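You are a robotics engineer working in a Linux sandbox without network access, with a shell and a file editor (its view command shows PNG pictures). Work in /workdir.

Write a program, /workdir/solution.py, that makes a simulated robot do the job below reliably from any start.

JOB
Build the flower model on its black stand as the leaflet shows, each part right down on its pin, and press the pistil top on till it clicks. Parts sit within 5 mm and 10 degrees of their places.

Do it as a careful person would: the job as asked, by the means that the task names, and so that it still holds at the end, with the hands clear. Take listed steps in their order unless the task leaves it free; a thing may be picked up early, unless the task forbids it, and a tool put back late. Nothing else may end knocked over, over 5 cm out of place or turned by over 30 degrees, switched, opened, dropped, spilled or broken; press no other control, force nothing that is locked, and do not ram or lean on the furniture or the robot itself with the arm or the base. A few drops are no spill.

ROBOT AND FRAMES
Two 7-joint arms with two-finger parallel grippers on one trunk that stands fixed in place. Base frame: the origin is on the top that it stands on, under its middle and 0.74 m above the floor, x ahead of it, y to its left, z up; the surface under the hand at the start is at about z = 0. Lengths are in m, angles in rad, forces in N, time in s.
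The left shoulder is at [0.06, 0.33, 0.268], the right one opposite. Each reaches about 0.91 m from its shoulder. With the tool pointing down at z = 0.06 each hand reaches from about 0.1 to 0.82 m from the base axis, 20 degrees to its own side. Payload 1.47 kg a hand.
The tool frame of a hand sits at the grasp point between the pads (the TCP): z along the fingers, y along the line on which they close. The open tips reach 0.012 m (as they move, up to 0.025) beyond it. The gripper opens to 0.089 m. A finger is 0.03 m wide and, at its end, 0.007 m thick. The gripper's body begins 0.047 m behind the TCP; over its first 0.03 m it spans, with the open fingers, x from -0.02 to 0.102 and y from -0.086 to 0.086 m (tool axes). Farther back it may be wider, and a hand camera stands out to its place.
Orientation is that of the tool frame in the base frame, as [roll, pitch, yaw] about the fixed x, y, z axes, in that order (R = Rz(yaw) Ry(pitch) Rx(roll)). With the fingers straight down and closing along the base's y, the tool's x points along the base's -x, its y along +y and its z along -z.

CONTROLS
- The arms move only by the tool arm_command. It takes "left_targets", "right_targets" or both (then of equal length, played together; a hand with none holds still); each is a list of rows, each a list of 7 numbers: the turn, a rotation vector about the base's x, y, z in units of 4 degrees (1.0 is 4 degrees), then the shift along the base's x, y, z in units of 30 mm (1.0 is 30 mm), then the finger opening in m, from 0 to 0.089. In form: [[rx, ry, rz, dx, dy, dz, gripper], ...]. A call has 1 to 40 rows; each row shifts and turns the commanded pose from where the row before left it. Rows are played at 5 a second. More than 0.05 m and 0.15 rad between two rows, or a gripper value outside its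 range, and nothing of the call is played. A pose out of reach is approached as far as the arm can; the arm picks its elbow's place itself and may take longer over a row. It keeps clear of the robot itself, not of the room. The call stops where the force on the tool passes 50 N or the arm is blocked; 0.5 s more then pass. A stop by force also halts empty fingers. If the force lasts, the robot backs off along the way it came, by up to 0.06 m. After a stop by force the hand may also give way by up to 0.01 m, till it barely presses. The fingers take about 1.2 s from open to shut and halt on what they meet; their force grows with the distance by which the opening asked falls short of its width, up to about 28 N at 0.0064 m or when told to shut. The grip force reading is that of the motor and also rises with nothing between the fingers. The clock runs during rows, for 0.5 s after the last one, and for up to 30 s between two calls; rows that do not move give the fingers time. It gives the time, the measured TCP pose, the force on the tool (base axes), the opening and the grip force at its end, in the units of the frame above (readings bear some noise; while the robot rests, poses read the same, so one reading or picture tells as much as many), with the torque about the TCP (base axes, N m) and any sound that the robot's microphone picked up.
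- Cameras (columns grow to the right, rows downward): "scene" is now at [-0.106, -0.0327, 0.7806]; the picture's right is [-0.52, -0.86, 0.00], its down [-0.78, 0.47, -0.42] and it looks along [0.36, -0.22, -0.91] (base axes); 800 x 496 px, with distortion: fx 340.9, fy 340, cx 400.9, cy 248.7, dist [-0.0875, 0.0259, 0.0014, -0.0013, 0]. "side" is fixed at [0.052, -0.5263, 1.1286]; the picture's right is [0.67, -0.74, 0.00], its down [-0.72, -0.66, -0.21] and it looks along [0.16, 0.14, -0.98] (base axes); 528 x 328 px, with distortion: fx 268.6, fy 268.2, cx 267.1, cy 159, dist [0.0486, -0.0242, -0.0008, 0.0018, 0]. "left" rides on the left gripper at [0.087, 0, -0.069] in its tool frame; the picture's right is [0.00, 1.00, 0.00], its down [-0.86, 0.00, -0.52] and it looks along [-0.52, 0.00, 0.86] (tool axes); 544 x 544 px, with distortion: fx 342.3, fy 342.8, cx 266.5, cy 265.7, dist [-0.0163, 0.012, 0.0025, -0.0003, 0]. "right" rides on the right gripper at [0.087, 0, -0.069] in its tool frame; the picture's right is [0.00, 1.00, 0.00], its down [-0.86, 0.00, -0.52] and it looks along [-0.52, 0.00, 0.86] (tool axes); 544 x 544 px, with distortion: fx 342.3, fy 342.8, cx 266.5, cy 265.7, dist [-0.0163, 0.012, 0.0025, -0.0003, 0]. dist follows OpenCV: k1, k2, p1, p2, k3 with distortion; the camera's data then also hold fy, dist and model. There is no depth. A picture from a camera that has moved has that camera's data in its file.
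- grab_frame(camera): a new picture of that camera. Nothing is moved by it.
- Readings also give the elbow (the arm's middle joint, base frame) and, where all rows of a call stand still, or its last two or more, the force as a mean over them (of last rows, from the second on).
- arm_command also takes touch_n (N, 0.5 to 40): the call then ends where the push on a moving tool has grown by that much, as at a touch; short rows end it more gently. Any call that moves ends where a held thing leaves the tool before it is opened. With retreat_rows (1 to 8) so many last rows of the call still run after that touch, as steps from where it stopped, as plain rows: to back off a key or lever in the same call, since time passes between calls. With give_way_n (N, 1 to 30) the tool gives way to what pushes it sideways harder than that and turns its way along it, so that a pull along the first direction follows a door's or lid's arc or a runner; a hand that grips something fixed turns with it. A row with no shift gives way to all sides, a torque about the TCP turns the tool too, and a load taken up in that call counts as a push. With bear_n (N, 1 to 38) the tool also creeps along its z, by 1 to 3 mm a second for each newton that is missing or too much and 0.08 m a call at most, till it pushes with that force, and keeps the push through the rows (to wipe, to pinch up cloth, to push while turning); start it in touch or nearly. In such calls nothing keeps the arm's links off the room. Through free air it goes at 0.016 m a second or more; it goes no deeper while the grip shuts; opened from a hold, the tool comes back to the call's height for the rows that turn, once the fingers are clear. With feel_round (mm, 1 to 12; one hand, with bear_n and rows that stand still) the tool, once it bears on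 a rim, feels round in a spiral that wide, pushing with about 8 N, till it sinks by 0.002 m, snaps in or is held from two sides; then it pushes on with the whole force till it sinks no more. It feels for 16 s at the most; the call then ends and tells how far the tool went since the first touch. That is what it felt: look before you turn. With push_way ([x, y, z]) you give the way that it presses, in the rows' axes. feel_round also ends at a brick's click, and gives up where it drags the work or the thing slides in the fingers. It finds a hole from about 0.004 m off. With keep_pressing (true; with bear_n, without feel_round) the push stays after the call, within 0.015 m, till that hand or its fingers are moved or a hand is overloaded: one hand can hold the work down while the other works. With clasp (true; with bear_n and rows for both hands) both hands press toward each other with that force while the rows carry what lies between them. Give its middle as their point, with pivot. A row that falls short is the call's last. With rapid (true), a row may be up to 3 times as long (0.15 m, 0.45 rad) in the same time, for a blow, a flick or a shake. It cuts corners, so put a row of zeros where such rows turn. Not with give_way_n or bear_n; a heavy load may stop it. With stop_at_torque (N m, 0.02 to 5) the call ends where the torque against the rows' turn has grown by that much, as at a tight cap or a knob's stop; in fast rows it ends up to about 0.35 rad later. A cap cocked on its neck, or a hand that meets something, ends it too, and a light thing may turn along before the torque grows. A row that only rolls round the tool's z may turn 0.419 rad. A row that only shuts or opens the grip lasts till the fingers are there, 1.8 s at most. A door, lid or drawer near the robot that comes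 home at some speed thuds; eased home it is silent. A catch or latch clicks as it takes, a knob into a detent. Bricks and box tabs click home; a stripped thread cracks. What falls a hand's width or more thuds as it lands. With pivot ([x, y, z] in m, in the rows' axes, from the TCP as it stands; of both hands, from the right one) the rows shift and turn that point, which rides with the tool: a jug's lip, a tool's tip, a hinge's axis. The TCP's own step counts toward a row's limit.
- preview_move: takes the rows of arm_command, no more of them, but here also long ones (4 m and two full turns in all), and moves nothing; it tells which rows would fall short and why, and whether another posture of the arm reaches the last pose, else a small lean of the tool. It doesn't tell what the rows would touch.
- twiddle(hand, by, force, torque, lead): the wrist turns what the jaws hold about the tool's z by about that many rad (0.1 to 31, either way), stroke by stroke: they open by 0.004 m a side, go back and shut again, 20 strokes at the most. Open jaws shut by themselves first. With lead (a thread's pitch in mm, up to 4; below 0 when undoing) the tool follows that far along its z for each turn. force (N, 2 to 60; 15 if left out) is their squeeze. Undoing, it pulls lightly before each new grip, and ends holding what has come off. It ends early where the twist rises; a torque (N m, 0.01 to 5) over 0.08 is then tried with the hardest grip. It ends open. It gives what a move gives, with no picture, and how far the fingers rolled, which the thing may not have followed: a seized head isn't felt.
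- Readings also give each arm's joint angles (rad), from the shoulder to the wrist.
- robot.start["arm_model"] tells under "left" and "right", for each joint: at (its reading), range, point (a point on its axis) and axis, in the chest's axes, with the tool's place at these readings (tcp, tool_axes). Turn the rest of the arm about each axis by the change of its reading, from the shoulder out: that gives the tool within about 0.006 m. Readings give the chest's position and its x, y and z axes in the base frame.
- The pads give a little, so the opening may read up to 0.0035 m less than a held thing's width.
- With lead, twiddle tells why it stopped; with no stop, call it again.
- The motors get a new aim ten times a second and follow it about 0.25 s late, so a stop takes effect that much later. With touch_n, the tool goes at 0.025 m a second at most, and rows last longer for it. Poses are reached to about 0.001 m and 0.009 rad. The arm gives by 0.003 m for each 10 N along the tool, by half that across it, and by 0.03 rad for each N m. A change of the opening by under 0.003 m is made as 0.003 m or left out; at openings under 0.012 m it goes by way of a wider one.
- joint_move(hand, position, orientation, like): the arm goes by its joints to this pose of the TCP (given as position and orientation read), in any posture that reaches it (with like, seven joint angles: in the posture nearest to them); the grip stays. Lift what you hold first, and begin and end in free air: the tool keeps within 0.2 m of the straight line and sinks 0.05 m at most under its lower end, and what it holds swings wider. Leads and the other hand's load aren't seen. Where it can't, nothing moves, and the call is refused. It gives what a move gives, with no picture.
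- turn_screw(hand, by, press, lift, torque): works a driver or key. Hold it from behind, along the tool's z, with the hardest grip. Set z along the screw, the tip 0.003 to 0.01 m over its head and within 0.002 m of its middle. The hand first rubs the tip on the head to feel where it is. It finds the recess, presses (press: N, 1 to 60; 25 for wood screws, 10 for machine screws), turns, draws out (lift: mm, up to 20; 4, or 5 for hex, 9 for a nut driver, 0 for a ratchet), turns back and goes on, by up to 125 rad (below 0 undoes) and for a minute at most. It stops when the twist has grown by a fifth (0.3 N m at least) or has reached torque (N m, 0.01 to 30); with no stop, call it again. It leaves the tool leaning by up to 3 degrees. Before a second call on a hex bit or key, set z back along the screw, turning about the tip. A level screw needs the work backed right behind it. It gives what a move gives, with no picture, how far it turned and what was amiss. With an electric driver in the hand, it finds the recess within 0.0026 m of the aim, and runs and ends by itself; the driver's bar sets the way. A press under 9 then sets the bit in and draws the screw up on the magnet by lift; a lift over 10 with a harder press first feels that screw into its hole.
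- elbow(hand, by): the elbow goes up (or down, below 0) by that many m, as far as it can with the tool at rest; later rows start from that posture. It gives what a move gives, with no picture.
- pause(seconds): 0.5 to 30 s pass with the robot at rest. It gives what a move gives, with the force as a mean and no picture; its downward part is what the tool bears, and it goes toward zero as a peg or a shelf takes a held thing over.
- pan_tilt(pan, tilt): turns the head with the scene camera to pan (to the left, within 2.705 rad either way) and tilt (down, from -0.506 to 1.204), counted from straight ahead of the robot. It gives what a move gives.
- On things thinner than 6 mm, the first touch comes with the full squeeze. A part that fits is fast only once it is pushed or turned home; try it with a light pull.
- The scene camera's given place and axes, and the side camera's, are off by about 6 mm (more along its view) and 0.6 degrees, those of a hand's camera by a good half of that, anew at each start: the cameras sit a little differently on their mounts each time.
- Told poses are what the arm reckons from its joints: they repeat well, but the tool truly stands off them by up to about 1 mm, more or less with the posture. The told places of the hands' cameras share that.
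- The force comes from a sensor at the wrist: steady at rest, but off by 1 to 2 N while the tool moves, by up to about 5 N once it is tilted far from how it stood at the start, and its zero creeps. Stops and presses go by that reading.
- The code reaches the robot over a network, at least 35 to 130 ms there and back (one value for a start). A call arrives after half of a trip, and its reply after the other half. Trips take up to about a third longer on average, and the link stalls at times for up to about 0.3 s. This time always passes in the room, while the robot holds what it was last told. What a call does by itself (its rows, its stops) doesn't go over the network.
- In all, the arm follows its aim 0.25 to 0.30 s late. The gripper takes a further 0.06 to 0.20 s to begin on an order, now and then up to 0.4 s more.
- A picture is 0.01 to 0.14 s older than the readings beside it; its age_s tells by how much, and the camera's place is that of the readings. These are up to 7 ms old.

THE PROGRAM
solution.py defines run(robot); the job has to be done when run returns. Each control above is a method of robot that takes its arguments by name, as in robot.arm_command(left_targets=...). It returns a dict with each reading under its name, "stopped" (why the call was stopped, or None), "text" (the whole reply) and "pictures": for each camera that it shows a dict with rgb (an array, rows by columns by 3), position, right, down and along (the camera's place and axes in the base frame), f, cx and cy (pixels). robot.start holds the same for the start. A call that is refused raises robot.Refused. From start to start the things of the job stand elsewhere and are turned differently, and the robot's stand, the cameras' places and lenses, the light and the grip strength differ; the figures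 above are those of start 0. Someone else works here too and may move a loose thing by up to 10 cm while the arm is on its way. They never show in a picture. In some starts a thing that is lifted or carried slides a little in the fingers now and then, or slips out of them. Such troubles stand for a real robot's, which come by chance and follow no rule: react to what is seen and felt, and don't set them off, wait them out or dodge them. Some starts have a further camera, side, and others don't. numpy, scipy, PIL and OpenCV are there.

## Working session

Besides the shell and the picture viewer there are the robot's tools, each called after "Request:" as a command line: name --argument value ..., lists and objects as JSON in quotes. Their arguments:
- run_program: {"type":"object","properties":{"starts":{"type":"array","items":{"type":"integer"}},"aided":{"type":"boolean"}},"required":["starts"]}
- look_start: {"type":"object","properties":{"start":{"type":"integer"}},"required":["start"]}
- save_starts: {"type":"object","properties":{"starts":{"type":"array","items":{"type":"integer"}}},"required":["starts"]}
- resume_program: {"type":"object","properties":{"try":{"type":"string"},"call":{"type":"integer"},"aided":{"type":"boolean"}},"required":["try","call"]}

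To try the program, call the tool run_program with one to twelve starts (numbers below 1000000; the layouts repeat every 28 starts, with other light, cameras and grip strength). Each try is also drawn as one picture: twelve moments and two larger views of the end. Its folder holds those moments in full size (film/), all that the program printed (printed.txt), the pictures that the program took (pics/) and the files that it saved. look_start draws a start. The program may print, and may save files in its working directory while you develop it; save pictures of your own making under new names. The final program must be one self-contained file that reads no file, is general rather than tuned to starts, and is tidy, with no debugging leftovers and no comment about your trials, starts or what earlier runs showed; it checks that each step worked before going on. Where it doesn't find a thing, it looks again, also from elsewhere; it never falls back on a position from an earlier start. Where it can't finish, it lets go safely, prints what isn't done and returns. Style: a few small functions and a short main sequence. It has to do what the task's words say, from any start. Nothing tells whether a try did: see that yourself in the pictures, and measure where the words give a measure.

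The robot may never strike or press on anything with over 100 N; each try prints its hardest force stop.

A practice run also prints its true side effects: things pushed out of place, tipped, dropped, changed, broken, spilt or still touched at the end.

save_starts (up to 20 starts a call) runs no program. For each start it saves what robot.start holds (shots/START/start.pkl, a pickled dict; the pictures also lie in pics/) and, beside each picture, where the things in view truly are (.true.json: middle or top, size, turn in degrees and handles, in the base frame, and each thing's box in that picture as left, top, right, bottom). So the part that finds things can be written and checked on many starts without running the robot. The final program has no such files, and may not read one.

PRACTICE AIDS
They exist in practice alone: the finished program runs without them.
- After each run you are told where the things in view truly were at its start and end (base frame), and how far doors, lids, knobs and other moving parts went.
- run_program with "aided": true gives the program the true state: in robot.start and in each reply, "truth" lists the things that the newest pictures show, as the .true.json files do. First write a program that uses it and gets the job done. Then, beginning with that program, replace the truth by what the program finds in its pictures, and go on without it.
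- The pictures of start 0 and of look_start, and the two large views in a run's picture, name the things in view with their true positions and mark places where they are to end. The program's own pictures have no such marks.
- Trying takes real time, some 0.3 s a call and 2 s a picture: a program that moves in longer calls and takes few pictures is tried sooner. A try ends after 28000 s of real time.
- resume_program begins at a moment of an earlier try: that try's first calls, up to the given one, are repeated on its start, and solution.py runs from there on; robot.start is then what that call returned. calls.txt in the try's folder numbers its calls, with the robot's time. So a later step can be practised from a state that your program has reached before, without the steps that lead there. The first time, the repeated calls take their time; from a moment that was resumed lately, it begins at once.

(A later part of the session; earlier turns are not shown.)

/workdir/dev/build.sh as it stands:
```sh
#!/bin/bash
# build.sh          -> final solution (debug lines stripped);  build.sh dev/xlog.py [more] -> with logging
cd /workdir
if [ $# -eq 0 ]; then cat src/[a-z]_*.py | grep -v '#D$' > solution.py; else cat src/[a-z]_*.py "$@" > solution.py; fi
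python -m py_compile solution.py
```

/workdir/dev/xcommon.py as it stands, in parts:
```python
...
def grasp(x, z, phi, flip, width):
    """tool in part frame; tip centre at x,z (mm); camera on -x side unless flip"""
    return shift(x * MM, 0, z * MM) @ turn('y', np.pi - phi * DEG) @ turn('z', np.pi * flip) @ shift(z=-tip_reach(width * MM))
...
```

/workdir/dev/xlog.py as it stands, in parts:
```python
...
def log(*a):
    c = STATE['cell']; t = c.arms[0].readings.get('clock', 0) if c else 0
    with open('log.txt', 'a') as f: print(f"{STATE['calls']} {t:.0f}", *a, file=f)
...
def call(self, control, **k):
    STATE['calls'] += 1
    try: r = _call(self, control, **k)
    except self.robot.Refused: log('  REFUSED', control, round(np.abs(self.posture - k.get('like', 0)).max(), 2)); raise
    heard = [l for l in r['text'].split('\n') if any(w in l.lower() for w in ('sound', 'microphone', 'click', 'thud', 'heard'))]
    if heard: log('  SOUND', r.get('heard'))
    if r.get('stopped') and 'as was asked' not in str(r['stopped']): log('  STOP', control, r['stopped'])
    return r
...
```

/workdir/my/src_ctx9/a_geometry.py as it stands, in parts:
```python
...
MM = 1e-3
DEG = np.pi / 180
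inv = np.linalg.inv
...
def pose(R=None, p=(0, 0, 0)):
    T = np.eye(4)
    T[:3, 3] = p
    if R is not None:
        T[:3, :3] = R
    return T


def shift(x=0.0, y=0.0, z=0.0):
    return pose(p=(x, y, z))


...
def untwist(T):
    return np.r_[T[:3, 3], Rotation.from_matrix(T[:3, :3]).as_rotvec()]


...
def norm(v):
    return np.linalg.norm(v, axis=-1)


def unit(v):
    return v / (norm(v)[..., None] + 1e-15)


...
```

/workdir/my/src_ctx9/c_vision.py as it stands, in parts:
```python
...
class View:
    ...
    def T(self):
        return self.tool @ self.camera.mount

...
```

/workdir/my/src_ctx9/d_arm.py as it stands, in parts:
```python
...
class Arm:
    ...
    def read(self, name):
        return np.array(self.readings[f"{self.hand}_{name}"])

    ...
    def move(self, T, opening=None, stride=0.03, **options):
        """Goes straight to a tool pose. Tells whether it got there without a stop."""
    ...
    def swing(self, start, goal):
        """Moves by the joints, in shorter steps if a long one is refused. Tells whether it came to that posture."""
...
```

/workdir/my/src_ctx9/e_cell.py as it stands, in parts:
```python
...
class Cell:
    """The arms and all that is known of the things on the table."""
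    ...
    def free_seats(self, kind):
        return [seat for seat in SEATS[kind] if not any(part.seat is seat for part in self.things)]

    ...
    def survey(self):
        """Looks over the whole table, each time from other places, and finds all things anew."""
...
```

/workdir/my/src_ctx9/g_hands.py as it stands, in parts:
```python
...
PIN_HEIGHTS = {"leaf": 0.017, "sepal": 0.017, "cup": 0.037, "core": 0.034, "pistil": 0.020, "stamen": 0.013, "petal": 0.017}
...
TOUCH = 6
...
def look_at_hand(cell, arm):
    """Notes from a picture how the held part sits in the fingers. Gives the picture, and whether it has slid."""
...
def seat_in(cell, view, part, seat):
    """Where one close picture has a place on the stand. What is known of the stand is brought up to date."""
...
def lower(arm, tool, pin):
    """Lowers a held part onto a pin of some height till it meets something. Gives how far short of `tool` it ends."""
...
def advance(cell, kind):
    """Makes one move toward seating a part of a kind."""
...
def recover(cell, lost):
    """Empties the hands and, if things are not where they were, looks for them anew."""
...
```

```bash
cd /workdir && cat > dev/exp13.py <<'EOF'

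_slide_on = slide_on
def raw(arm, n=3, **o):
    r = arm.call('arm_command', **{f'{arm.hand}_targets': [[0, 0, 0, 0, 0, 0, arm.asked]] * n}, **o)
    return r
def slide_on(cell, arm, end):
    part, pin = arm.part, PIN_HEIGHTS[arm.part.kind]
    first = True
    for offset in [(0, 0), (0, 1.5), (0, -1.5), (2.5, 0), (0, 2.5), (-3, -2)]:
        for method in ('plain', 'hard', 'give', 'feel'):
            if offset == (0, 0) and method != 'plain' or method in ('plain', 'hard', 'give') and norm(offset) > 3: continue
            arm.move(shift(z=pin + 0.009) @ cell.stand.T @ end @ arm.grasp.T, touch_n=2 * TOUCH)
            arm.swing(arm.posture, arm.posture) if False else None
            view, slid = look_at_hand(cell, arm)
            place = seat_in(cell, view, part, end)
            way = unit((place - view.T)[:3, 3] * (1, 1, 0))
            tool0 = place @ arm.grasp.T
            tool = pose(p=np.array(offset) * MM @ np.array([way, np.cross((0, 0, 1), way)])) @ tool0
            t0 = arm.readings['clock']
            arm.move(shift(z=pin + 0.003) @ tool, stride=0.003, touch_n=TOUCH)
            f0 = arm.read('ft_force')
            try:
                if method == 'plain': ok = arm.move(shift(z=pin - 0.008) @ tool, stride=0.0007, touch_n=3.5)
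                if method == 'hard': ok = arm.move(shift(z=pin - 0.008) @ tool, stride=0.0007, touch_n=9)
                if method == 'give': ok = arm.move(shift(z=pin - 0.008) @ tool, stride=0.0007, touch_n=6, give_way_n=1.5)
                if method == 'feel':
                    ok = arm.move(shift(z=pin - 0.008) @ tool, stride=0.0007, touch_n=3.5)
                    if not ok:
                        r = raw(arm, bear_n=6, feel_round=5, push_way=[0, 0, -1])
                        log('   text', r['text'][:500].replace('\n', ' | ') if first else [l for l in r['text'].split('\n') if 'fe' in l.lower()[:200] and not l.startswith(('left', 'right'))][:2]); first = False
                        arm.aim = arm.tool
            except robot_.Refused as e:
                log('   refused', e); ok = None
            d = (arm.tool - tool0)[:3, 3]
            log('EXP', part.kind, method, offset, ok, 'depth', round((pin - d[2]) / MM, 1), 'at', np.array([d @ way, d @ np.cross((0, 0, 1), way)]) / MM, 'rot', untwist(inv(tool0) @ arm.tool)[3:] / DEG, 'dF', arm.read('ft_force') - f0, 't', round(arm.readings['clock'] - t0, 1))
            if method == 'give': arm.aim = arm.tool
            arm.move(shift(z=pin + 0.006 - d[2]) @ arm.aim, stride=0.003, touch_n=12)
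    _slide_on(cell, arm, end)
def _run(robot):
    global robot_
    robot_ = robot
    cell = Cell(robot); cell.survey()
    for kind in (['cup', 'petal'] if cell.stand.T[1, 3] < -0.42 else ['sepal', 'stamen']):
        n = len(cell.free_seats(kind))
        for _ in range(4):
            try:
                if len(cell.free_seats(kind)) == n: advance(cell, kind)
            except Trouble as e:
                log('TROUBLE', e); recover(cell, isinstance(e, Lost))
EOF
grep -h "survey" runs/021_start{3,11,12,13}/log.txt | cut -c1-60; dev/build.sh dev/xlog.py dev/exp13.py
```

```text
39 47 survey [325.3 -435.7  0.6][0.2 -0.1 -99. ] pet69 pet68
40 50 survey [336.7 -225.2  0.6][-0.3 -0.2 179.2] pet67 pet6
40 48 survey [317.  49.9  0.5][-0.  -0.1 -88.3] pet72 pet71 
42 51 survey [314.9 40.4  0.2][0.  0. -0.1] pet75 pet71 pet7
```

Request:
run_program --starts '[3,11]'

```text
start 3: the program ran to its end; ended at 1954 s after 959 calls; force stops 0; side effects: none; picture: runs/025_start3/film.png
truly, at the start (base frame, m): flower model stand middle [0.325, -0.435, 0.058], turned 171.0 degrees; model leaf middle [0.494, 0.027, 0.009], turned 36.0 degrees; model leaf middle [0.283, -0.833, 0.029], turned 0.0 degrees; narrow sepal middle [0.193, -0.898, 0.01], turned -21.0 degrees; model petal middle [0.275, -0.05, 0.011], turned 102.0 degrees; stamen middle [0.323, -0.641, 0.042], turned -90.0 degrees; narrow sepal middle [0.379, -0.589, 0.01], turned 21.0 degrees; model petal middle [0.043, -0.202, 0.005], turned 122.0 degrees; stamen middle [0.323, -0.68, 0.042], turned -90.0 degrees; narrow sepal middle [0.11, -0.468, 0.01], turned 105.0 degrees; model petal middle [0.278, -0.258, 0.036], turned 0.0 degrees; stamen middle [0.323, -0.719, 0.042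], turned -90.0 degrees; narrow sepal middle [0.583, -0.709, 0.01], turned 69.0 degrees; model petal middle [0.393, -0.175, 0.036], turned 0.0 degrees; stamen middle [0.323, -0.758, 0.042], turned -90.0 degrees; narrow sepal middle [0.079, -0.596, 0.01], turned -123.0 degrees
truly, at the end (base frame, m): flower model stand middle [0.325, -0.436, 0.058], turned 171.0 degrees; model leaf middle [0.494, 0.027, 0.009], turned 36.0 degrees; model leaf middle [0.56, -0.116, 0.009], turned 90.0 degrees; narrow sepal middle [0.193, -0.898, 0.01], turned -21.0 degrees; model petal middle [0.275, -0.05, 0.011], turned 102.0 degrees; stamen middle [0.323, -0.641, 0.042], turned -90.0 degrees; narrow sepal middle [0.379, -0.589, 0.01], turned 21.0 degrees; model petal middle [0.043, -0.202, 0.005], turned 122.0 degrees; stamen middle [0.323, -0.68, 0.042], turned -90.0 degrees; narrow sepal middle [0.11, -0.468, 0.01], turned 105.0 degrees; model petal middle [0.562, -0.844, 0.005], turned 100.0 degrees; stamen middle [0.323, -0.719, 0.042], turned -90.0 degrees; narrow sepal middle [0.583, -0.709, 0.01], turned 69.0 degrees; model petal middle [0.043, -0.834, 0.005], turned 5.0 degrees; stamen middle [0.323, -0.758, 0.042], turned -90.0 degrees; narrow sepal middle [0.079, -0.596, 0.01], turned -123.0 degrees

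start 11: the program ran to its end; ended at 1016 s after 588 calls; force stops 0; side effects: none; picture: runs/025_start11/film.png
truly, at the start (base frame, m): flower model stand middle [0.337, -0.226, 0.058], turned 89.0 degrees; model leaf middle [0.291, 0.122, 0.029], turned 6.0 degrees; model leaf middle [0.179, -0.635, 0.009], turned 90.0 degrees; narrow sepal middle [0.42, -0.445, 0.02], turned -31.0 degrees; model petal middle [0.129, 0.136, 0.011], turned 177.0 degrees; stamen middle [0.323, -0.441, 0.042], turned -90.0 degrees; narrow sepal middle [0.435, -0.556, 0.02], turned 94.0 degrees; model petal middle [0.188, 0.027, 0.036], turned 6.0 degrees; stamen middle [0.323, -0.48, 0.042], turned -90.0 degrees; narrow sepal middle [0.35, -0.711, 0.01], turned -4.0 degrees; model petal middle [0.197, -0.055, 0.036], turned 6.0 degrees; stamen middle [0.323, -0.519, 0.042], turned -90.0 degrees; narrow sepal middle [0.525, -0.534, 0.01], turned 86.0 degrees; model petal middle [0.303, 0.04, 0.036], turned 6.0 degrees; stamen middle [0.323, -0.558, 0.042], turned -90.0 degrees; narrow sepal middle [0.583, -0.658, 0.01], turned -95.0 degrees
truly, at the end (base frame, m): flower model stand middle [0.337, -0.225, 0.058], turned 89.0 degrees; model leaf middle [0.291, 0.122, 0.029], turned 6.0 degrees; model leaf middle [0.179, -0.635, 0.009], turned 90.0 degrees; narrow sepal middle [0.146, -0.347, 0.01], turned -98.0 degrees; model petal middle [0.129, 0.136, 0.011], turned 177.0 degrees; stamen middle [0.346, -0.255, 0.112], turned 122.0 degrees; narrow sepal middle [0.365, -0.141, 0.088], turned 71.0 degrees; model petal middle [0.188, 0.027, 0.036], turned 6.0 degrees; stamen middle [0.323, -0.48, 0.042], turned -90.0 degrees; narrow sepal middle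 [0.35, -0.711, 0.01], turned -4.0 degrees; model petal middle [0.197, -0.055, 0.036], turned 6.0 degrees; stamen middle [0.323, -0.519, 0.042], turned -90.0 degrees; narrow sepal middle [0.525, -0.534, 0.01], turned 86.0 degrees; model petal middle [0.303, 0.04, 0.036], turned 6.0 degrees; stamen middle [0.323, -0.558, 0.042], turned -90.0 degrees; narrow sepal middle [0.583, -0.658, 0.01], turned -95.0 degrees
```

```bash
cd /workdir; for s in 3 11; do grep -E "EXP|text|refused|TROUBLE|SLID|plan" runs/025_start$s/log.txt | cut -c1-330; done
```

```text
44 87   plan r w33+11 tip[-6, 0, 10] lean 0/0 to [0.33, -0.44]
60 126 EXP cup plain (0, 0) True depth 7.9 at [-0.3 -0.1] rot [0.  0.  0.1] dF [ 0.4 -0.4 -0.2] t 5.2
65 134 EXP cup plain (0, 1.5) True depth 7.4 at [-0.2  0.7] rot [0.1 0.  0.2] dF [-0.3 -0.8  0.1] t 4.9
70 138 TROUBLE a cup has slipped out
111 223   plan r w45+11 tip[44, 0, 32] lean 13/30 to [0.56, -0.16]
144 295 TROUBLE a cup is no longer where it was
179 342 TROUBLE a cup is missing
221 445   plan r w79+11 tip[57, 0, 30] lean 2/0 to [0.32, -0.48]
236 478 EXP petal plain (0, 0) True depth 7.9 at [-0.5  0.3] rot [-0.  -0.   0.2] dF [-0.1 -0.4 -0.4] t 4.9
241 484 EXP petal plain (0, 1.5) False depth 1.3 at [-0.4  0.6] rot [-0.   0.1  0.1] dF [-1.3 -0.2  0. ] t 3.6
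246 492 EXP petal hard (0, 1.5) True depth 7.5 at [-0.2  0.7] rot [ 0.2 -0.  -0.2] dF [-4.3 -1.4  1.5] t 5.1
251 499 EXP petal give (0, 1.5) True depth 8.4 at [-0.3  0.6] rot [ 0.2  0.1 -0.3] dF [ 0.1 -0.1  0.1] t 5.1
257 514    text clock: 514.1 | left_position: [0.1198, 0.7006, 0.381] | left_orientation: [3.138, 0.0, -0.791] | left_ft_force: [-0.1, 0.2, -0.4] | left_mean force: [-0.07, 0.19, -0.31] | left_wrist_torque: [-0.01, -0.02, 0.01] | left_opening: 0.0889 | left_grip_force: 0.0 | left_joint angles: [-1.173, -0.335, -0.187, 1.932, -0.
257 514 EXP petal feel (0, 1.5) False depth 50.2 at [-1.7  2.3] rot [ 0.4  8.4 -0.4] dF [1.2 1.7 1.5] t 12.6
260 520   SLID? 0.55 [-15.3  0.1 34. ][-2.4 28.3 -1.1] 140
262 529 EXP petal plain (0, -1.5) False depth 4.6 at [-0.  -0.8] rot [ 0.1 -0.   0.3] dF [ 1.6 -1.   0.6] t 9.8
267 537 EXP petal hard (0, -1.5) True depth 7.0 at [-0.1 -1. ] rot [ 0.1 -0.2  0.2] dF [ 3.1 -0.9  0.8] t 5.1
272 544 EXP petal give (0, -1.5) True depth 7.9 at [ 0.2 -0.8] rot [0.1 0.2 0.4] dF [ 0.7 -0.4  0.1] t 5.1
277 552 EXP petal feel (0, -1.5) True depth 7.2 at [ 0.3 -1.1] rot [-0.2 -0.2  0.5] dF [ 2.5 -0.7  1. ] t 5.2
282 559 EXP petal plain (2.5, 0) True depth 8.5 at [ 2.3 -0.4] rot [-0.   0.1  0.2] dF [0.  1.  0.2] t 5.1
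287 567 EXP petal hard (2.5, 0) True depth 9.1 at [ 2.7 -0.8] rot [-0.1  0.2  0.1] dF [0.3 0.9 0.4] t 5.1
292 574 EXP petal give (2.5, 0) True depth 9.4 at [ 2.1 -0.4] rot [-0.2  0.1  0.3] dF [-0.3  0.5 -0.2] t 5.1
297 583 EXP petal feel (2.5, 0) True depth 7.8 at [ 2.3 -0.1] rot [ 0.1  0.3 -0.1] dF [ 1.4  2.6 -0.6] t 5.8
302 589 EXP petal plain (0, 2.5) False depth 0.4 at [1.1 2.3] rot [-0.1 -0.1  0. ] dF [ 0.  -0.3 -0.2] t 3.7
307 596 EXP petal hard (0, 2.5) True depth 6.6 at [1.4 2.3] rot [0.  0.3 0.1] dF [ 0.6 -2.6  4. ] t 5.1
310 598   SLID? 0.45 [-5. -0.2 10.3][-0.8 8.5 -0.2] 137
312 607 EXP petal give (0, 2.5) False depth 2.9 at [1.6 2.5] rot [ 0.1  0.5 -0.1] dF [-0.1  0.4  0.8] t 8.7
315 609   SLID? 0.47 [-3.9 -0.1 4.7][-0.3 4.6 -0.3] 122
318 623    text []
318 623 EXP petal feel (0, 2.5) False depth 24.5 at [-0.5  3. ] rot [-0.1  9.5 -0.5] dF [-0.5 -2.9  0.8] t 14.2
321 627   SLID? 0.39 [-4.9 -0.2 11.2][-0.8 11.2 -0.1] 117
324 656    text []
324 656 EXP petal feel (-3, -2) False depth 24.3 at [-4.3  0.8] rot [-3.   9.4 -2.5] dF [-0.2 -0.4  1.1] t 29.4
327 660   SLID? 0.38 [-4.6 -0.5 11.3][-0.4 11.1 0. ] 120
331 668   SLID? 0.44 [-5.6 0. 11.6][0. 11.4 -0.6] 116
333 676 TROUBLE the petal doesn't go onto its pin
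335 679   SLID? 0.49 [-2.5 -0.7 0.6][-0.2 0.7 -1.3] 119
350 714   plan r w78+11 tip[47, -6, 30] lean 2/0 to [0.32, -0.48]
365 747 EXP petal plain (0, 0) True depth 7.8 at [ 0.  -0.2] rot [-0.2  0.   0.1] dF [-0.2  0.2 -0.3] t 5.0
370 753 EXP petal plain (0, 1.5) False depth 2.7 at [-0.1  0.7] rot [-0.   0.1 -0.1] dF [-0.6 -0.8  0.2] t 4.0
375 760 EXP petal hard (0, 1.5) True depth 6.8 at [0.1 0.2] rot [ 0.1  0.1 -0.1] dF [-2.3 -2.2  1.6] t 5.0
380 768 EXP petal give (0, 1.5) True depth 7.6 at [0.2 0.4] rot [ 0.   0.1 -0.2] dF [ 0.6 -0.3  0.3] t 4.9
386 777    text clock: 777.4 | left_position: [0.1197, 0.7006, 0.381] | left_orientation: [3.138, 0.0, -0.791] | left_ft_force: [0.1, 0.3, -0.5] | left_mean force: [0.07, 0.29, -0.39] | left_wrist_torque: [-0.02, 0.0, 0.02] | left_opening: 0.0889 | left_grip_force: 0.2 | left_joint angles: [-1.169, -0.335, -0.192, 1.932, -0.065,
386 777 EXP petal feel (0, 1.5) False depth 19.0 at [ 1.2 -1.6] rot [-1.   0.1 -0.5] dF [0.1 0.3 1.2] t 7.4
391 785 EXP petal plain (0, -1.5) False depth 2.4 at [-0.3 -1.2] rot [0.1 0.  0.1] dF [1.4 0.3 0.6] t 4.1
396 792 EXP petal hard (0, -1.5) True depth 7.4 at [ 0.3 -1.2] rot [-0.1  0.2  0.2] dF [2.9 2.  1.7] t 4.9
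401 799 EXP petal give (0, -1.5) True depth 8.5 at [-0.3 -1.1] rot [-0.7  0.2  0.4] dF [ 0.8 -0.2 -0.2] t 5.1
407 814    text []
407 814 EXP petal feel (0, -1.5) False depth 19.5 at [ 0.1 -2.5] rot [-0.6 -0.3  2.1] dF [0.4 0.1 2.9] t 12.2
412 820 EXP petal plain (2.5, 0) False depth 0.7 at [ 2.3 -0.7] rot [ 0.1 -0.  -0.3] dF [0.4 0.4 0.4] t 3.5
417 827 EXP petal hard (2.5, 0) True depth 7.5 at [ 2.3 -0.9] rot [ 0.3 -0.  -0.3] dF [-2.5 -1.7  1.6] t 5.2
420 830   SLID? 0.48 [-2.2 -1.3 3.5][-3.  3.2 -0.7] 126
422 840 EXP petal give (2.5, 0) True depth 7.8 at [ 1.7 -0.6] rot [-0.1  0.  -0.4] dF [-1.2  0.5  0.4] t 10.6
428 854    text []
428 854 EXP petal feel (2.5, 0) False depth 37.3 at [10.1 -9.6] rot [-5.9  6.2  1. ] dF [ 0.  -0.3  0.5] t 11.9
431 859   SLID? 0.2 [-2.2 -8.9 0.9][-5.2 9.9 13.6] 47
433 869 EXP petal plain (0, 2.5) True depth 8.2 at [-0.4  2.4] rot [ 0.2 -0.1 -0.1] dF [ 0.4  0.2 -0.2] t 10.1
436 872   SLID? 0.18 [-2.6 -7.3 0.8][-2.1 7.4 9.2] 42
438 882 EXP petal hard (0, 2.5) True depth 8.3 at [-0.4  2.4] rot [ 0.1 -0.1  0. ] dF [-0.1 -0.4 -0.3] t 10.2
441 884   SLID? 0.19 [-1.2 -3.8 3.5][-5.  8.1 8.9] 27
443 894 EXP petal give (0, 2.5) True depth 8.5 at [-0.3  2.1] rot [-0.   0.2 -0.1] dF [ 0.2  0.1 -0.5] t 10.0
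446 896   SLID? 0.19 [-6.1 -9.4 1.6][-1.7 7.3 8.3] 48
448 907 EXP petal feel (0, 2.5) True depth 8.0 at [-0.1  3. ] rot [0.2 0.  0.1] dF [-0.1 -0.1  0.1] t 10.2
451 909   SLID? 0.2 [2.2 4.3 -4.1][7.8 1.8 7.1] 26
453 919 EXP petal feel (-3, -2) True depth 8.5 at [-3.  -1.5] rot [ 0.2 -0.   0.2] dF [-0.3 -0.5  0.2] t 10.1
456 922   SLID? 0.18 [8.9 -9.6 -3.9][-2.1 -5.5 13.6] 19
463 937   SLID? 0.21 [-7.8 -17.3 15.1][-9.2 17.5 14.1] 9
470 952   SLID? 0.24 [25.5 10.4 -12.3][15. -31.6  7.4] 12
477 967   SLID? 0.2 [9.6 -0.8 -2.5][9.2 -2.2 14.8] 12
484 982   SLID? 0.2 [4.3 0.7 6.8][1.6 5.8 7.4] 15
491 997   SLID? 0.2 [5.8 2.1 5. ][-0.1 4.9 5.4] 12
498 1012   SLID? 0.22 [9.5 8.6 3. ][5.4 2.6 4.5] 25
505 1027   SLID? 0.22 [17.1 20.4 -2.9][6.9 -18.7 -13.8] 23
512 1042   SLID? 0.22 [16.7 20.3 -3.1][6.5 -19.4 -15.3] 15
519 1057   SLID? 0.24 [17.3 24.5 -3.1][13.1 -17.2 -11.3] 7
526 1072   SLID? 0.23 [17.6 21.4 -4.6][6.3 -18.1 -16.5] 10
533 1087   SLID? 0.23 [17.6 15.8 -7.8][7.6 -20.9 -8.5] 9
540 1104 TROUBLE the petal doesn't go onto its pin
542 1106   SLID? 0.17 [11.6  7.8 -10.6][6.1 -13.4  1.4] 13
544 1116   SLID? 0.16 [5.  0.6 -13.5][-1.8 -13.5 -1.5] 20
556 1146   plan r w79+11 tip[57, 0, 30] lean 2/0 to [0.32, -0.48]
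571 1174 EXP petal plain (0, 0) True depth 7.7 at [-0.2 -0.4] rot [-0.1  0.2 -0.1] dF [ 0.4 -0.4 -0.1] t 5.0
576 1180 EXP petal plain (0, 1.5) False depth 0.5 at [0.4 0.9] rot [-0.1  0.3 -0.2] dF [-1.1  0.1  0.3] t 3.2
581 1187 EXP petal hard (0, 1.5) True depth 8.3 at [0.3 0.8] rot [ 0.1 -0.  -0.2] dF [-2.5  1.   1.2] t 5.2
586 1194 EXP petal give (0, 1.5) True depth 8.3 at [0.6 0.6] rot [ 0.1  0.2 -0.2] dF [-0.4 -0.5 -0.4] t 5.2
592 1205    text clock: 1204.6 | left_position: [0.12, 0.7004, 0.3808] | left_orientation: [3.138, 0.0, -0.79] | left_ft_force: [-0.4, 0.3, -0.3] | left_mean force: [-0.33, 0.33, -0.36] | left_wrist_torque: [-0.04, -0.07, 0.02] | left_opening: 0.0889 | left_grip_force: 0.0 | left_joint angles: [-1.164, -0.337, -0.195, 1.934, -0.
592 1205 EXP petal feel (0, 1.5) False depth 17.9 at [4.4 1.7] rot [-0.   1.4 -1.4] dF [ 0.4 -0.7  1.3] t 7.8
597 1213 EXP petal plain (0, -1.5) True depth 7.7 at [-0.1 -1.1] rot [-0.4  0.   0.2] dF [ 2.2 -1.2  0.7] t 5.1
602 1220 EXP petal hard (0, -1.5) True depth 8.5 at [ 0.  -0.5] rot [-0.   0.2  0.1] dF [ 0.3 -0.2  0.1] t 5.2
607 1228 EXP petal give (0, -1.5) True depth 8.6 at [-0.  -0.9] rot [-0.4  0.3  0. ] dF [0.5 0.2 0.6] t 5.1
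613 1242    text []
613 1242 EXP petal feel (0, -1.5) False depth 20.5 at [3.5 0.5] rot [-0.4  1.3 -0.7] dF [0.2 1.1 2.9] t 11.8
618 1250 EXP petal plain (2.5, 0) True depth 8.9 at [2.2 0.2] rot [ 0.1 -0.  -0.2] dF [ 0.   0.3 -0.4] t 5.1
623 1258 EXP petal hard (2.5, 0) True depth 9.5 at [ 2.5 -0.1] rot [ 0.2  0.2 -0.1] dF [-0.3  0.5 -0.2] t 5.1
628 1265 EXP petal give (2.5, 0) True depth 9.8 at [ 2.2 -0.2] rot [ 0.   0.5 -0.2] dF [-0.2  0.2  0.1] t 5.1
633 1273 EXP petal feel (2.5, 0) True depth 7.5 at [ 2.1 -0.1] rot [-0.1  0.3  0. ] dF [-1.2  0.2  0.5] t 5.1
638 1279 EXP petal plain (0, 2.5) False depth 1.9 at [0.6 3.4] rot [-0.   0.3  0.2] dF [-0.3  0.5  0.8] t 4.0
643 1286 EXP petal hard (0, 2.5) True depth 7.3 at [0.3 3.1] rot [-0.   0.4  0.1] dF [ 0.2 -1.4  2.9] t 5.1
646 1288   SLID? 0.55 [-6.3 -0.2 9.5][-0.7 8.6 -0.3] 143
648 1296 EXP petal give (0, 2.5) False depth 3.2 at [0.6 2.4] rot [-0.1  0.6  0.2] dF [ 0.   0.3 -0.5] t 7.9
654 1311    text []
654 1311 EXP petal feel (0, 2.5) False depth 49.6 at [-3.7  4. ] rot [0.2 3.4 1.3] dF [0.4 3.3 3.3] t 12.8
657 1316   SLID? 0.24 [-5.3 -0.6 26.1][-2.7 21.2 -1.5] 134
659 1327 EXP petal feel (-3, -2) True depth 9.4 at [-1.7 -2.7] rot [-0.  -0.4  0.3] dF [-0.3  0.2 -0.2] t 10.3
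662 1329   SLID? 0.19 [-6. -0.6 26.3][-3.1 21. -0.9] 126
669 1345   SLID? 0.23 [-5.5 -0.9 26.5][-3. 20.8 -0.2] 122
676 1360   SLID? 0.17 [-5.4 8.7 4.1][1. 12.5 -6.9] 111
683 1376   SLID? 0.2 [-3.7 -1.1 24. ][-2.1 24.7 1.2] 88
690 1392   SLID? 0.21 [-3.6 -0.8 23.6][-1.7 24.3 1.1] 98
697 1407   SLID? 0.2 [-1.9 0.3 0.8][-3.  4.8 -2.3] 104
704 1422   SLID? 0.2 [-1.5 0.5 0.5][-2.4 4.4 -2.4] 105
711 1438   SLID? 0.25 [-18.  -0.7 30.9][-0.4 26.  0.8] 107
718 1454   SLID? 0.31 [-9.3 -1.3 25.9][-0.3 19.8 1.3] 107
725 1469   SLID? 0.29 [-6.6 -1.3 25.3][0.3 19.2 1.4] 111
732 1485   SLID? 0.25 [-13.9 -0.3 25.3][0.4 19.  1.8] 121
739 1500   SLID? 0.22 [-14.4  0.5 24.9][2.9 17.7 2.4] 118
746 1518 TROUBLE the petal doesn't go onto its pin
748 1520   SLID? 0.21 [-3.3 -1. 24.1][0.2 18.4 0.9] 120
750 1530   SLID? 0.25 [-13.2 -5.1 25.6][-4.9 16.7 2. ] 122
760 1552   plan r w79+11 tip[59, 0, 38] lean 8/24 to [0.37, -0.46]
775 1584 EXP petal plain (0, 0) True depth 8.4 at [ 0.1 -0.1] rot [-0.1 -0.1 -0.1] dF [ 0.6  0.  -0.3] t 5.1
780 1590 EXP petal plain (0, 1.5) False depth 2.4 at [0.2 0.7] rot [-0.1 -0.2 -0.3] dF [-0.6 -1.2 -0.3] t 3.7
785 1598 EXP petal hard (0, 1.5) True depth 7.1 at [0.4 0.7] rot [ 0.  -0.  -0.5] dF [-1.4 -2.5  1.4] t 5.1
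790 1605 EXP petal give (0, 1.5) True depth 8.3 at [0.5 0.5] rot [-0.   0.3 -0.4] dF [ 0.6 -0.8  0. ] t 5.1
796 1615    text clock: 1614.9 | left_position: [0.12, 0.7004, 0.3808] | left_orientation: [3.138, 0.0, -0.791] | left_ft_force: [-0.4, -0.1, -0.4] | left_mean force: [-0.31, 0.02, -0.4] | left_wrist_torque: [0.01, -0.09, 0.02] | left_opening: 0.0889 | left_grip_force: 0.0 | left_joint angles: [-1.159, -0.337, -0.199, 1.934, -0.
796 1615 EXP petal feel (0, 1.5) False depth 19.1 at [2.9 0.3] rot [-0.4 -0.8 -0.5] dF [-0.2  0.2  0.8] t 7.5
801 1623 EXP petal plain (0, -1.5) True depth 7.2 at [-0.1 -0.7] rot [-0.3  0.1  0.1] dF [1.9 2.2 1.4] t 5.2
806 1631 EXP petal hard (0, -1.5) True depth 8.0 at [-0.1 -0.8] rot [-0.2 -0.1  0.1] dF [2.1 3.2 1.3] t 5.1
811 1638 EXP petal give (0, -1.5) True depth 9.0 at [ 0.5 -0.4] rot [-0.3  0.3  0.3] dF [0.3 0.6 0.4] t 5.1
817 1657    text []
817 1657 EXP petal feel (0, -1.5) False depth 19.6 at [ 3.  -1.4] rot [ 1.4 -0.3  1.3] dF [-1.   0.6  2.2] t 16.0
822 1665 EXP petal plain (2.5, 0) True depth 9.3 at [ 2.3 -0.1] rot [-0.2  0.3  0.3] dF [-2.   0.2  0.7] t 5.1
827 1673 EXP petal hard (2.5, 0) True depth 9.1 at [ 2.4 -0.1] rot [-0.   0.2  0.2] dF [-2.1  0.1  0.1] t 5.2
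832 1680 EXP petal give (2.5, 0) True depth 9.6 at [ 2.  -0.3] rot [-0.   0.4  0.4] dF [-0.3  0.5  0.1] t 5.1
837 1688 EXP petal feel (2.5, 0) True depth 8.4 at [2.5 0.5] rot [ 0.3  0.  -0.1] dF [-0.6 -0.6 -0.6] t 5.1
842 1694 EXP petal plain (0, 2.5) False depth 1.5 at [0.7 2.9] rot [ 0.6  0.4 -0. ] dF [0.1 0.1 0.3] t 3.6
847 1701 EXP petal hard (0, 2.5) True depth 6.3 at [1.8 2.9] rot [ 0.1  0.  -0.1] dF [ 2.1 -1.8  4.3] t 5.1
850 1704   SLID? 0.46 [-5.4 -0.2 8.9][-0.6 7.6 -0.2] 148
852 1715 EXP petal give (0, 2.5) True depth 6.1 at [3.4 1.9] rot [ 0.3  0.4 -0.1] dF [ 3.  -1.5  4.3] t 11.3
855 1717   SLID? 0.41 [-4.6 -0.1 4.9][-0.4 4.8 -0.2] 131
858 1733    text []
858 1733 EXP petal feel (0, 2.5) False depth 33.6 at [-0.7  3.1] rot [ 0.4  9.3 -0.6] dF [-0.4  0.3  1.4] t 15.3
861 1737   SLID? 0.34 [-9.2 -0.1 22.4][-1.4 19.1 -0.2] 120
863 1746 EXP petal feel (-3, -2) True depth 8.6 at [-2.3 -2.2] rot [-0.1 -0.4 -0. ] dF [-0.4  0.2 -0.2] t 9.4
866 1749   SLID? 0.35 [-10.9 -0.1 22. ][-1.3 19.5 -0.2] 106
873 1764   SLID? 0.35 [-9.5 -0. 23.3][-0.8 19.9 -0.1] 115
880 1778   SLID? 0.32 [-11.  0.1 19.9][0.5 16.9 -1.7] 118
887 1793   SLID? 0.23 [-11.5 -0.8 23.7][-0.4 20.4 0.8] 114
894 1808   SLID? 0.22 [5. -2.1 -3.9][-0.7 -5.9 2.1] 102
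901 1823   SLID? 0.23 [-5.2 -1.8 23.6][0.3 20.1 2. ] 97
908 1838   SLID? 0.37 [-8.4 0.1 24.2][1.1 20.6 0.7] 51
915 1852   SLID? 0.37 [-8.2 -0.2 24.6][1.1 20.8 1. ] 46
922 1867   SLID? 0.36 [-7.6 -0.3 25.2][0.6 21.2 1.2] 66
929 1882   SLID? 0.36 [-7.5 -0.3 25.2][0.2 21.3 0.9] 67
936 1896   SLID? 0.36 [-7.4 -0.1 25.1][0. 21.4 0.7] 64
943 1910   SLID? 0.3 [-7.3 -0.4 25.2][-0.1 21.1 -0.6] 78
950 1928 TROUBLE the petal doesn't go onto its pin
952 1930   SLID? 0.21 [-15.  -1.3 17.5][-0.5 20.5 1.6] 67
954 1937   SLID? 0.33 [-3.3 -0.3 24.6][0.4 20.7 0.5] 81
46 94   plan r w25+11 tip[28, 0, 19] lean 4/12 to [0.29, -0.26]
62 127 EXP sepal plain (0, 0) False depth 3.1 at [ 0.8 -0.3] rot [0.2 0.1 0.1] dF [-0.4 -0.9 -0.5] t 4.5
67 133 EXP sepal plain (0, 1.5) False depth 0.8 at [-0.2  1.2] rot [ 0.1 -0.   0.2] dF [-0.1  0.5  0. ] t 3.7
72 139 EXP sepal hard (0, 1.5) False depth 1.0 at [-0.1  1.6] rot [0.3 0.1 0.2] dF [-0.8 -0.3  0.7] t 4.4
77 146 EXP sepal give (0, 1.5) False depth 3.1 at [0.8 0.9] rot [ 0.3 -0.1 -0.1] dF [-0.7  0.1  1. ] t 4.5
83 156    text clock: 155.8 | left_position: [0.1189, 0.6998, 0.3796] | left_orientation: [-3.138, -0.003, -0.783] | left_ft_force: [0.4, 0.2, -0.2] | left_mean force: [0.21, 0.1, -0.19] | left_wrist_torque: [-0.03, 0.05, 0.0] | left_opening: 0.0889 | left_grip_force: 0.1 | left_joint angles: [-1.161, -0.344, -0.201, 1.944, -0.0
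83 156 EXP sepal feel (0, 1.5) False depth 16.6 at [1.1 0.2] rot [-0.3 -0.  -0.7] dF [0.5 0.4 1.2] t 7.7
88 163 EXP sepal plain (0, -1.5) False depth 2.2 at [-0.  -0.9] rot [-0.1  0.4  0.2] dF [ 0.6 -0.6  0.4] t 3.9
93 170 EXP sepal hard (0, -1.5) False depth 4.4 at [ 0.9 -1. ] rot [-0.2 -0.1  0.2] dF [ 0.4 -0.3  0. ] t 5.2
98 178 EXP sepal give (0, -1.5) True depth 7.5 at [ 1.2 -0.4] rot [-0.4  0.2  0.1] dF [-0.1 -0.3  0.5] t 5.4
104 188    text []
104 188 EXP sepal feel (0, -1.5) False depth 16.3 at [1.4 0. ] rot [ 0.4 -0.4 -0. ] dF [1.5 0.5 0.3] t 7.3
109 196 EXP sepal plain (2.5, 0) True depth 7.7 at [2.2 0.3] rot [-0.   0.2  0. ] dF [ 0.6 -0.1  0.3] t 5.3
114 204 EXP sepal hard (2.5, 0) True depth 8.4 at [2.4 0. ] rot [-0.1  0.5 -0.1] dF [-0.1  0.  -0.2] t 5.2
119 211 EXP sepal give (2.5, 0) True depth 8.3 at [ 2.  -0.1] rot [-0.1  0.5  0.1] dF [ 0.7  0.2 -0.4] t 5.3
124 219 EXP sepal feel (2.5, 0) True depth 8.1 at [ 2.9 -0.3] rot [ 0.  -0.3  0.1] dF [ 0.1  0.3 -0.1] t 5.3
129 226 EXP sepal plain (0, 2.5) False depth 1.4 at [0.6 1.6] rot [-0.2 -0.1  0.1] dF [ 0.2 -0.2  0.2] t 3.9
134 232 EXP sepal hard (0, 2.5) False depth 2.2 at [0.7 2.4] rot [-0.1 -0.1  0. ] dF [ 0.2 -0.1  0.2] t 4.7
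139 239 EXP sepal give (0, 2.5) False depth 1.3 at [0.1 1.9] rot [-0.3 -0.1  0.1] dF [-0.1  0.   0.3] t 4.1
145 250    text []
145 250 EXP sepal feel (0, 2.5) False depth 15.2 at [2.8 0.7] rot [ 0.1  0.1 -0.2] dF [0.4 0.6 0. ] t 9.3
151 266    text []
151 266 EXP sepal feel (-3, -2) False depth 37.2 at [-4.   0.1] rot [ 0.2  1.8 -0.2] dF [0.3 0.1 1.4] t 13.2
154 271   SLID? 0.28 [26.2 -7.3 -9.9][-8.9 -21.  9. ] 142
170 301 TROUBLE the sepal hasn't stayed on its pin
187 319 TROUBLE the right arm doesn't take that way
192 326   plan r w25+11 tip[28, 0, 19] lean 4/12 to [0.36, -0.28]
208 358 EXP sepal plain (0, 0) True depth 7.7 at [0.2 0.1] rot [-0.1  0.1  0.1] dF [ 0.2  0.  -0.4] t 5.2
213 364 EXP sepal plain (0, 1.5) False depth 0.8 at [0.1 1.1] rot [-0.  -0.2 -0. ] dF [-0.5  0.1  0.1] t 3.7
218 372 EXP sepal hard (0, 1.5) True depth 6.8 at [0.9 0.3] rot [ 0.3 -0.  -0. ] dF [-0.8 -2.6  1.1] t 5.3
223 380 EXP sepal give (0, 1.5) True depth 7.3 at [0.5 0.7] rot [-0.1 -0.3 -0.2] dF [-0.3 -0.3  0.4] t 5.3
229 399    text clock: 398.9 | left_position: [0.119, 0.6997, 0.3796] | left_orientation: [-3.138, -0.003, -0.783] | left_ft_force: [0.3, 0.2, 0.0] | left_mean force: [0.24, 0.15, 0.02] | left_wrist_torque: [-0.02, 0.05, 0.01] | left_opening: 0.0889 | left_grip_force: 0.1 | left_joint angles: [-1.157, -0.344, -0.204, 1.944, -0.0
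229 399 EXP sepal feel (0, 1.5) False depth 16.1 at [-1.  -0.9] rot [ 0.2 -0.4 -0.5] dF [ 0.4 -0.5  0.4] t 16.7
234 406 EXP sepal plain (0, -1.5) False depth 2.7 at [ 0.  -0.8] rot [-0.2  0.1  0.1] dF [ 1.1 -0.3  0.3] t 4.5
239 414 EXP sepal hard (0, -1.5) True depth 7.2 at [ 0.5 -0.4] rot [-0.3  0.1  0.1] dF [3.5 1.  1.3] t 5.3
244 422 EXP sepal give (0, -1.5) True depth 8.1 at [ 0.2 -0.9] rot [-0.6  0.2  0.1] dF [0.2 0.  0.1] t 5.3
250 440    text []
250 440 EXP sepal feel (0, -1.5) False depth 16.3 at [ 1.5 -0.5] rot [-0.4 -0.  -1.1] dF [0.2 1.3 1.9] t 15.3
255 448 EXP sepal plain (2.5, 0) True depth 8.0 at [1.9 0.3] rot [0.2 0.1 0.1] dF [-1.   0.6  0.2] t 5.3
260 456 EXP sepal hard (2.5, 0) True depth 8.9 at [2.  0.2] rot [-0.1  0.2  0.2] dF [ 0.  -0.1  0.3] t 5.3
265 464 EXP sepal give (2.5, 0) True depth 9.2 at [2.  0.2] rot [-0.  -0.1  0.1] dF [0.3 0.3 0.1] t 5.4
270 472 EXP sepal feel (2.5, 0) True depth 8.1 at [2.5 0.1] rot [-0.1  0.3 -0. ] dF [-0.5  0.5  0.2] t 5.4
275 478 EXP sepal plain (0, 2.5) False depth -0.7 at [0.8 2.6] rot [-0.1  0.3 -0.1] dF [ 0.1 -0.1  0.1] t 3.4
280 485 EXP sepal hard (0, 2.5) False depth 2.5 at [2.1 2.4] rot [ 0.1 -0.   0.1] dF [-0.2 -0.2 -0.2] t 5.0
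283 487   SLID? 0.66 [-5.5 -0.3 5.4][-1.  9.9 -0.5] 149
285 495 EXP sepal give (0, 2.5) False depth 0.3 at [1.6 2.5] rot [-0.   0.3 -0.2] dF [-0.2 -0.4  0.6] t 7.6
291 506    text []
291 506 EXP sepal feel (0, 2.5) False depth 10.2 at [5.7 3.7] rot [-0.4 -0.  -0.3] dF [ 0.   0.3 -0.1] t 9.5
294 509   SLID? 0.69 [-8.9 -0.9 15. ][-1.8 20.5 -2.8] 137
297 532    text []
297 532 EXP sepal feel (-3, -2) False depth -9.8 at [4.6 5.1] rot [4.  4.2 2.9] dF [ -2.3   2.1 -15.4] t 23.4
302 540 TROUBLE something is in the way of the sepal
329 585   plan l w72+11 tip[28, -7, 10] lean 53/24 to [0.36, -0.17]
346 618 EXP sepal plain (0, 0) False depth 3.6 at [-0.9 -0.5] rot [-0.4  0.4 -0.3] dF [ 3.  -2.3 -1. ] t 4.4
351 625 EXP sepal plain (0, 1.5) False depth 1.5 at [-1.  1.] rot [-0.1  0.2  0.1] dF [0.5 0.9 0.2] t 4.7
356 632 EXP sepal hard (0, 1.5) True depth 8.2 at [-1.1 -0. ] rot [ 0.1  0.1 -0.2] dF [1.3 2.8 1.1] t 5.1
361 640 EXP sepal give (0, 1.5) True depth 7.9 at [-1.   0.1] rot [-0.2  0.2 -0.1] dF [1.  0.1 0.3] t 5.1
367 650    text clock: 649.8 | left_position: [0.3785, -0.1457, 0.0998] | left_orientation: [-3.136, 0.435, -0.354] | left_ft_force: [-0.2, 0.0, 0.3] | left_mean force: [0.62, 1.27, 2.27] | left_wrist_torque: [0.0, 0.01, -0.01] | left_opening: 0.0722 | left_grip_force: 26.5 | left_joint angles: [0.901, 0.806, -0.016, 1.218, 0.22
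367 650 EXP sepal feel (0, 1.5) False depth 16.5 at [-1.7 -0.3] rot [-0.8 -1.   0.9] dF [-0.1  0.1  0.8] t 7.2
372 657 EXP sepal plain (0, -1.5) False depth 2.6 at [-0.7 -0.5] rot [-0.2  0.2 -0.4] dF [ 0.3 -0.8  1.1] t 4.2
377 664 EXP sepal hard (0, -1.5) True depth 7.5 at [-1.1 -0.3] rot [-0.5  0.1 -0.2] dF [ 1.2 -3.3  1.5] t 5.2
382 672 EXP sepal give (0, -1.5) True depth 8.0 at [-1.1 -0.5] rot [-0.2 -0.2 -0.2] dF [ 0.7 -0.9  0.1] t 5.1
388 682    text []
388 682 EXP sepal feel (0, -1.5) False depth 16.6 at [-1.7 -0.3] rot [-0.9 -0.9  0.6] dF [0.  0.3 0.2] t 7.4
393 688 EXP sepal plain (2.5, 0) False depth -0.8 at [1.9 0. ] rot [-0.1 -0.3  0. ] dF [0.  0.4 0.9] t 3.3
398 695 EXP sepal hard (2.5, 0) False depth -0.7 at [1.6 0.6] rot [-0.3 -0.1  0.4] dF [0.4 0.6 1.2] t 4.4
403 700 EXP sepal give (2.5, 0) False depth -0.4 at [1.8 0.1] rot [-0.3 -0.2  0.4] dF [0.3 0.3 1.2] t 3.6
409 713    text []
409 713 EXP sepal feel (2.5, 0) False depth 16.6 at [-1.7 -0.6] rot [-1.1 -0.4  0.1] dF [-0.1  0.3  0.7] t 10.5
414 719 EXP sepal plain (0, 2.5) False depth -1.0 at [-0.1  3. ] rot [0.  0.1 0.1] dF [ 0.3 -0.4  0.7] t 3.5
419 726 EXP sepal hard (0, 2.5) False depth 0.0 at [-0.8  1.6] rot [0.  0.3 0. ] dF [0.5 1.9 0.6] t 4.5
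424 732 EXP sepal give (0, 2.5) False depth -0.3 at [-0.4  1.9] rot [-0.1 -0.1  0.1] dF [0.4 1.  0.8] t 4.0
430 743    text []
430 743 EXP sepal feel (0, 2.5) False depth 16.6 at [-1.7 -0.3] rot [-0.8 -0.7  0.4] dF [-0.8  0.4  0.8] t 9.6
436 754    text []
436 754 EXP sepal feel (-3, -2) False depth 16.7 at [-1.6 -0.8] rot [-0.9 -0.3  0.6] dF [-0.7  0.4  1.1] t 7.5
465 798   plan r w15+11 tip[0, 0, 45] lean 0/0 to [0.35, -0.25]
482 835 EXP stamen plain (0, 0) True depth 8.2 at [-0.1  0. ] rot [ 0.  -0.1 -0.1] dF [ 0.2 -0.1  0.1] t 5.2
487 842 EXP stamen plain (0, 1.5) True depth 8.3 at [0.1 1.1] rot [-0.1  0.   0.2] dF [0.6 0.6 0.4] t 5.2
492 850 EXP stamen hard (0, 1.5) True depth 8.1 at [-0.2  0.8] rot [ 0.2 -0.1 -0. ] dF [0.5 0.1 0.2] t 5.2
497 858 EXP stamen give (0, 1.5) True depth 8.9 at [-0.5  0.7] rot [ 0.2 -0.1 -0.1] dF [0.4 0.8 0.3] t 5.2
503 884    text clock: 883.6 | left_position: [0.1194, 0.6989, 0.3798] | left_orientation: [-3.138, -0.002, -0.784] | left_ft_force: [0.2, 0.4, -0.1] | left_mean force: [0.17, 0.38, 0.04] | left_wrist_torque: [-0.06, 0.02, -0.01] | left_opening: 0.0784 | left_grip_force: 0.1 | left_joint angles: [-1.084, -0.353, -0.26, 1.946, -0
503 884 EXP stamen feel (0, 1.5) False depth 16.6 at [-4.2 -0.4] rot [ 0.  -0.1  1.3] dF [-2.1  1.9  5.6] t 23.2
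506 887   SLID? 0.6 [4.3 0.5 4.6][0.4 -4.1 -0.2] 150
508 893 EXP stamen plain (0, -1.5) False depth 1.3 at [-0.6 -1. ] rot [-0.1  0.2  0.2] dF [-0.6  0.1  0.3] t 6.6
513 900 EXP stamen hard (0, -1.5) False depth 1.6 at [-1.  -1.9] rot [0.1 0.3 0.2] dF [-0.6  0.1  0.6] t 4.5
518 906 EXP stamen give (0, -1.5) False depth 1.7 at [-0.4 -1.4] rot [0.1 0.  0.2] dF [-0.9 -0.1  0.1] t 4.3
524 916    text []
524 916 EXP stamen feel (0, -1.5) False depth 12.8 at [-0.3 -0.4] rot [-0.6  0.3  0.1] dF [0.2 0.  0.5] t 7.4
529 923 EXP stamen plain (2.5, 0) False depth 0.8 at [ 2.3 -0.7] rot [-0.1 -0.1  0.2] dF [0.2 0.2 1.1] t 4.1
534 930 EXP stamen hard (2.5, 0) False depth 0.4 at [ 2.7 -0.7] rot [-0.   0.1  0.2] dF [0.4 0.1 0.8] t 4.7
539 936 EXP stamen give (2.5, 0) False depth 0.5 at [ 2.5 -0.5] rot [ 0.1 -0.1 -0.1] dF [-0.5 -0.5  0.4] t 4.1
545 945    text []
545 945 EXP stamen feel (2.5, 0) False depth 12.6 at [2.1 0.1] rot [-0.6  0.4  0. ] dF [ 0.3 -0.6  1.1] t 6.8
550 953 EXP stamen plain (0, 2.5) True depth 7.3 at [-0.3  1.9] rot [0.6 0.1 0.2] dF [0.8 2.  0.9] t 5.4
555 961 EXP stamen hard (0, 2.5) True depth 6.9 at [-0.3  1.4] rot [0.5 0.2 0. ] dF [1.4 2.9 1.4] t 5.4
560 969 EXP stamen give (0, 2.5) True depth 8.1 at [0.1 0.9] rot [ 0.3 -0.1  0.2] dF [0.5 0.3 0.4] t 5.4
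566 982    text []
566 982 EXP stamen feel (0, 2.5) False depth 13.3 at [ 1.4 -1. ] rot [ 0.6  0.5 -0.2] dF [-0.4 -0.2  1. ] t 10.3
572 994    text []
572 994 EXP stamen feel (-3, -2) False depth 13.5 at [-1.1  0.2] rot [ 0.1 -0.2  0.1] dF [-0.8  0.3  0.5] t 9.6
```

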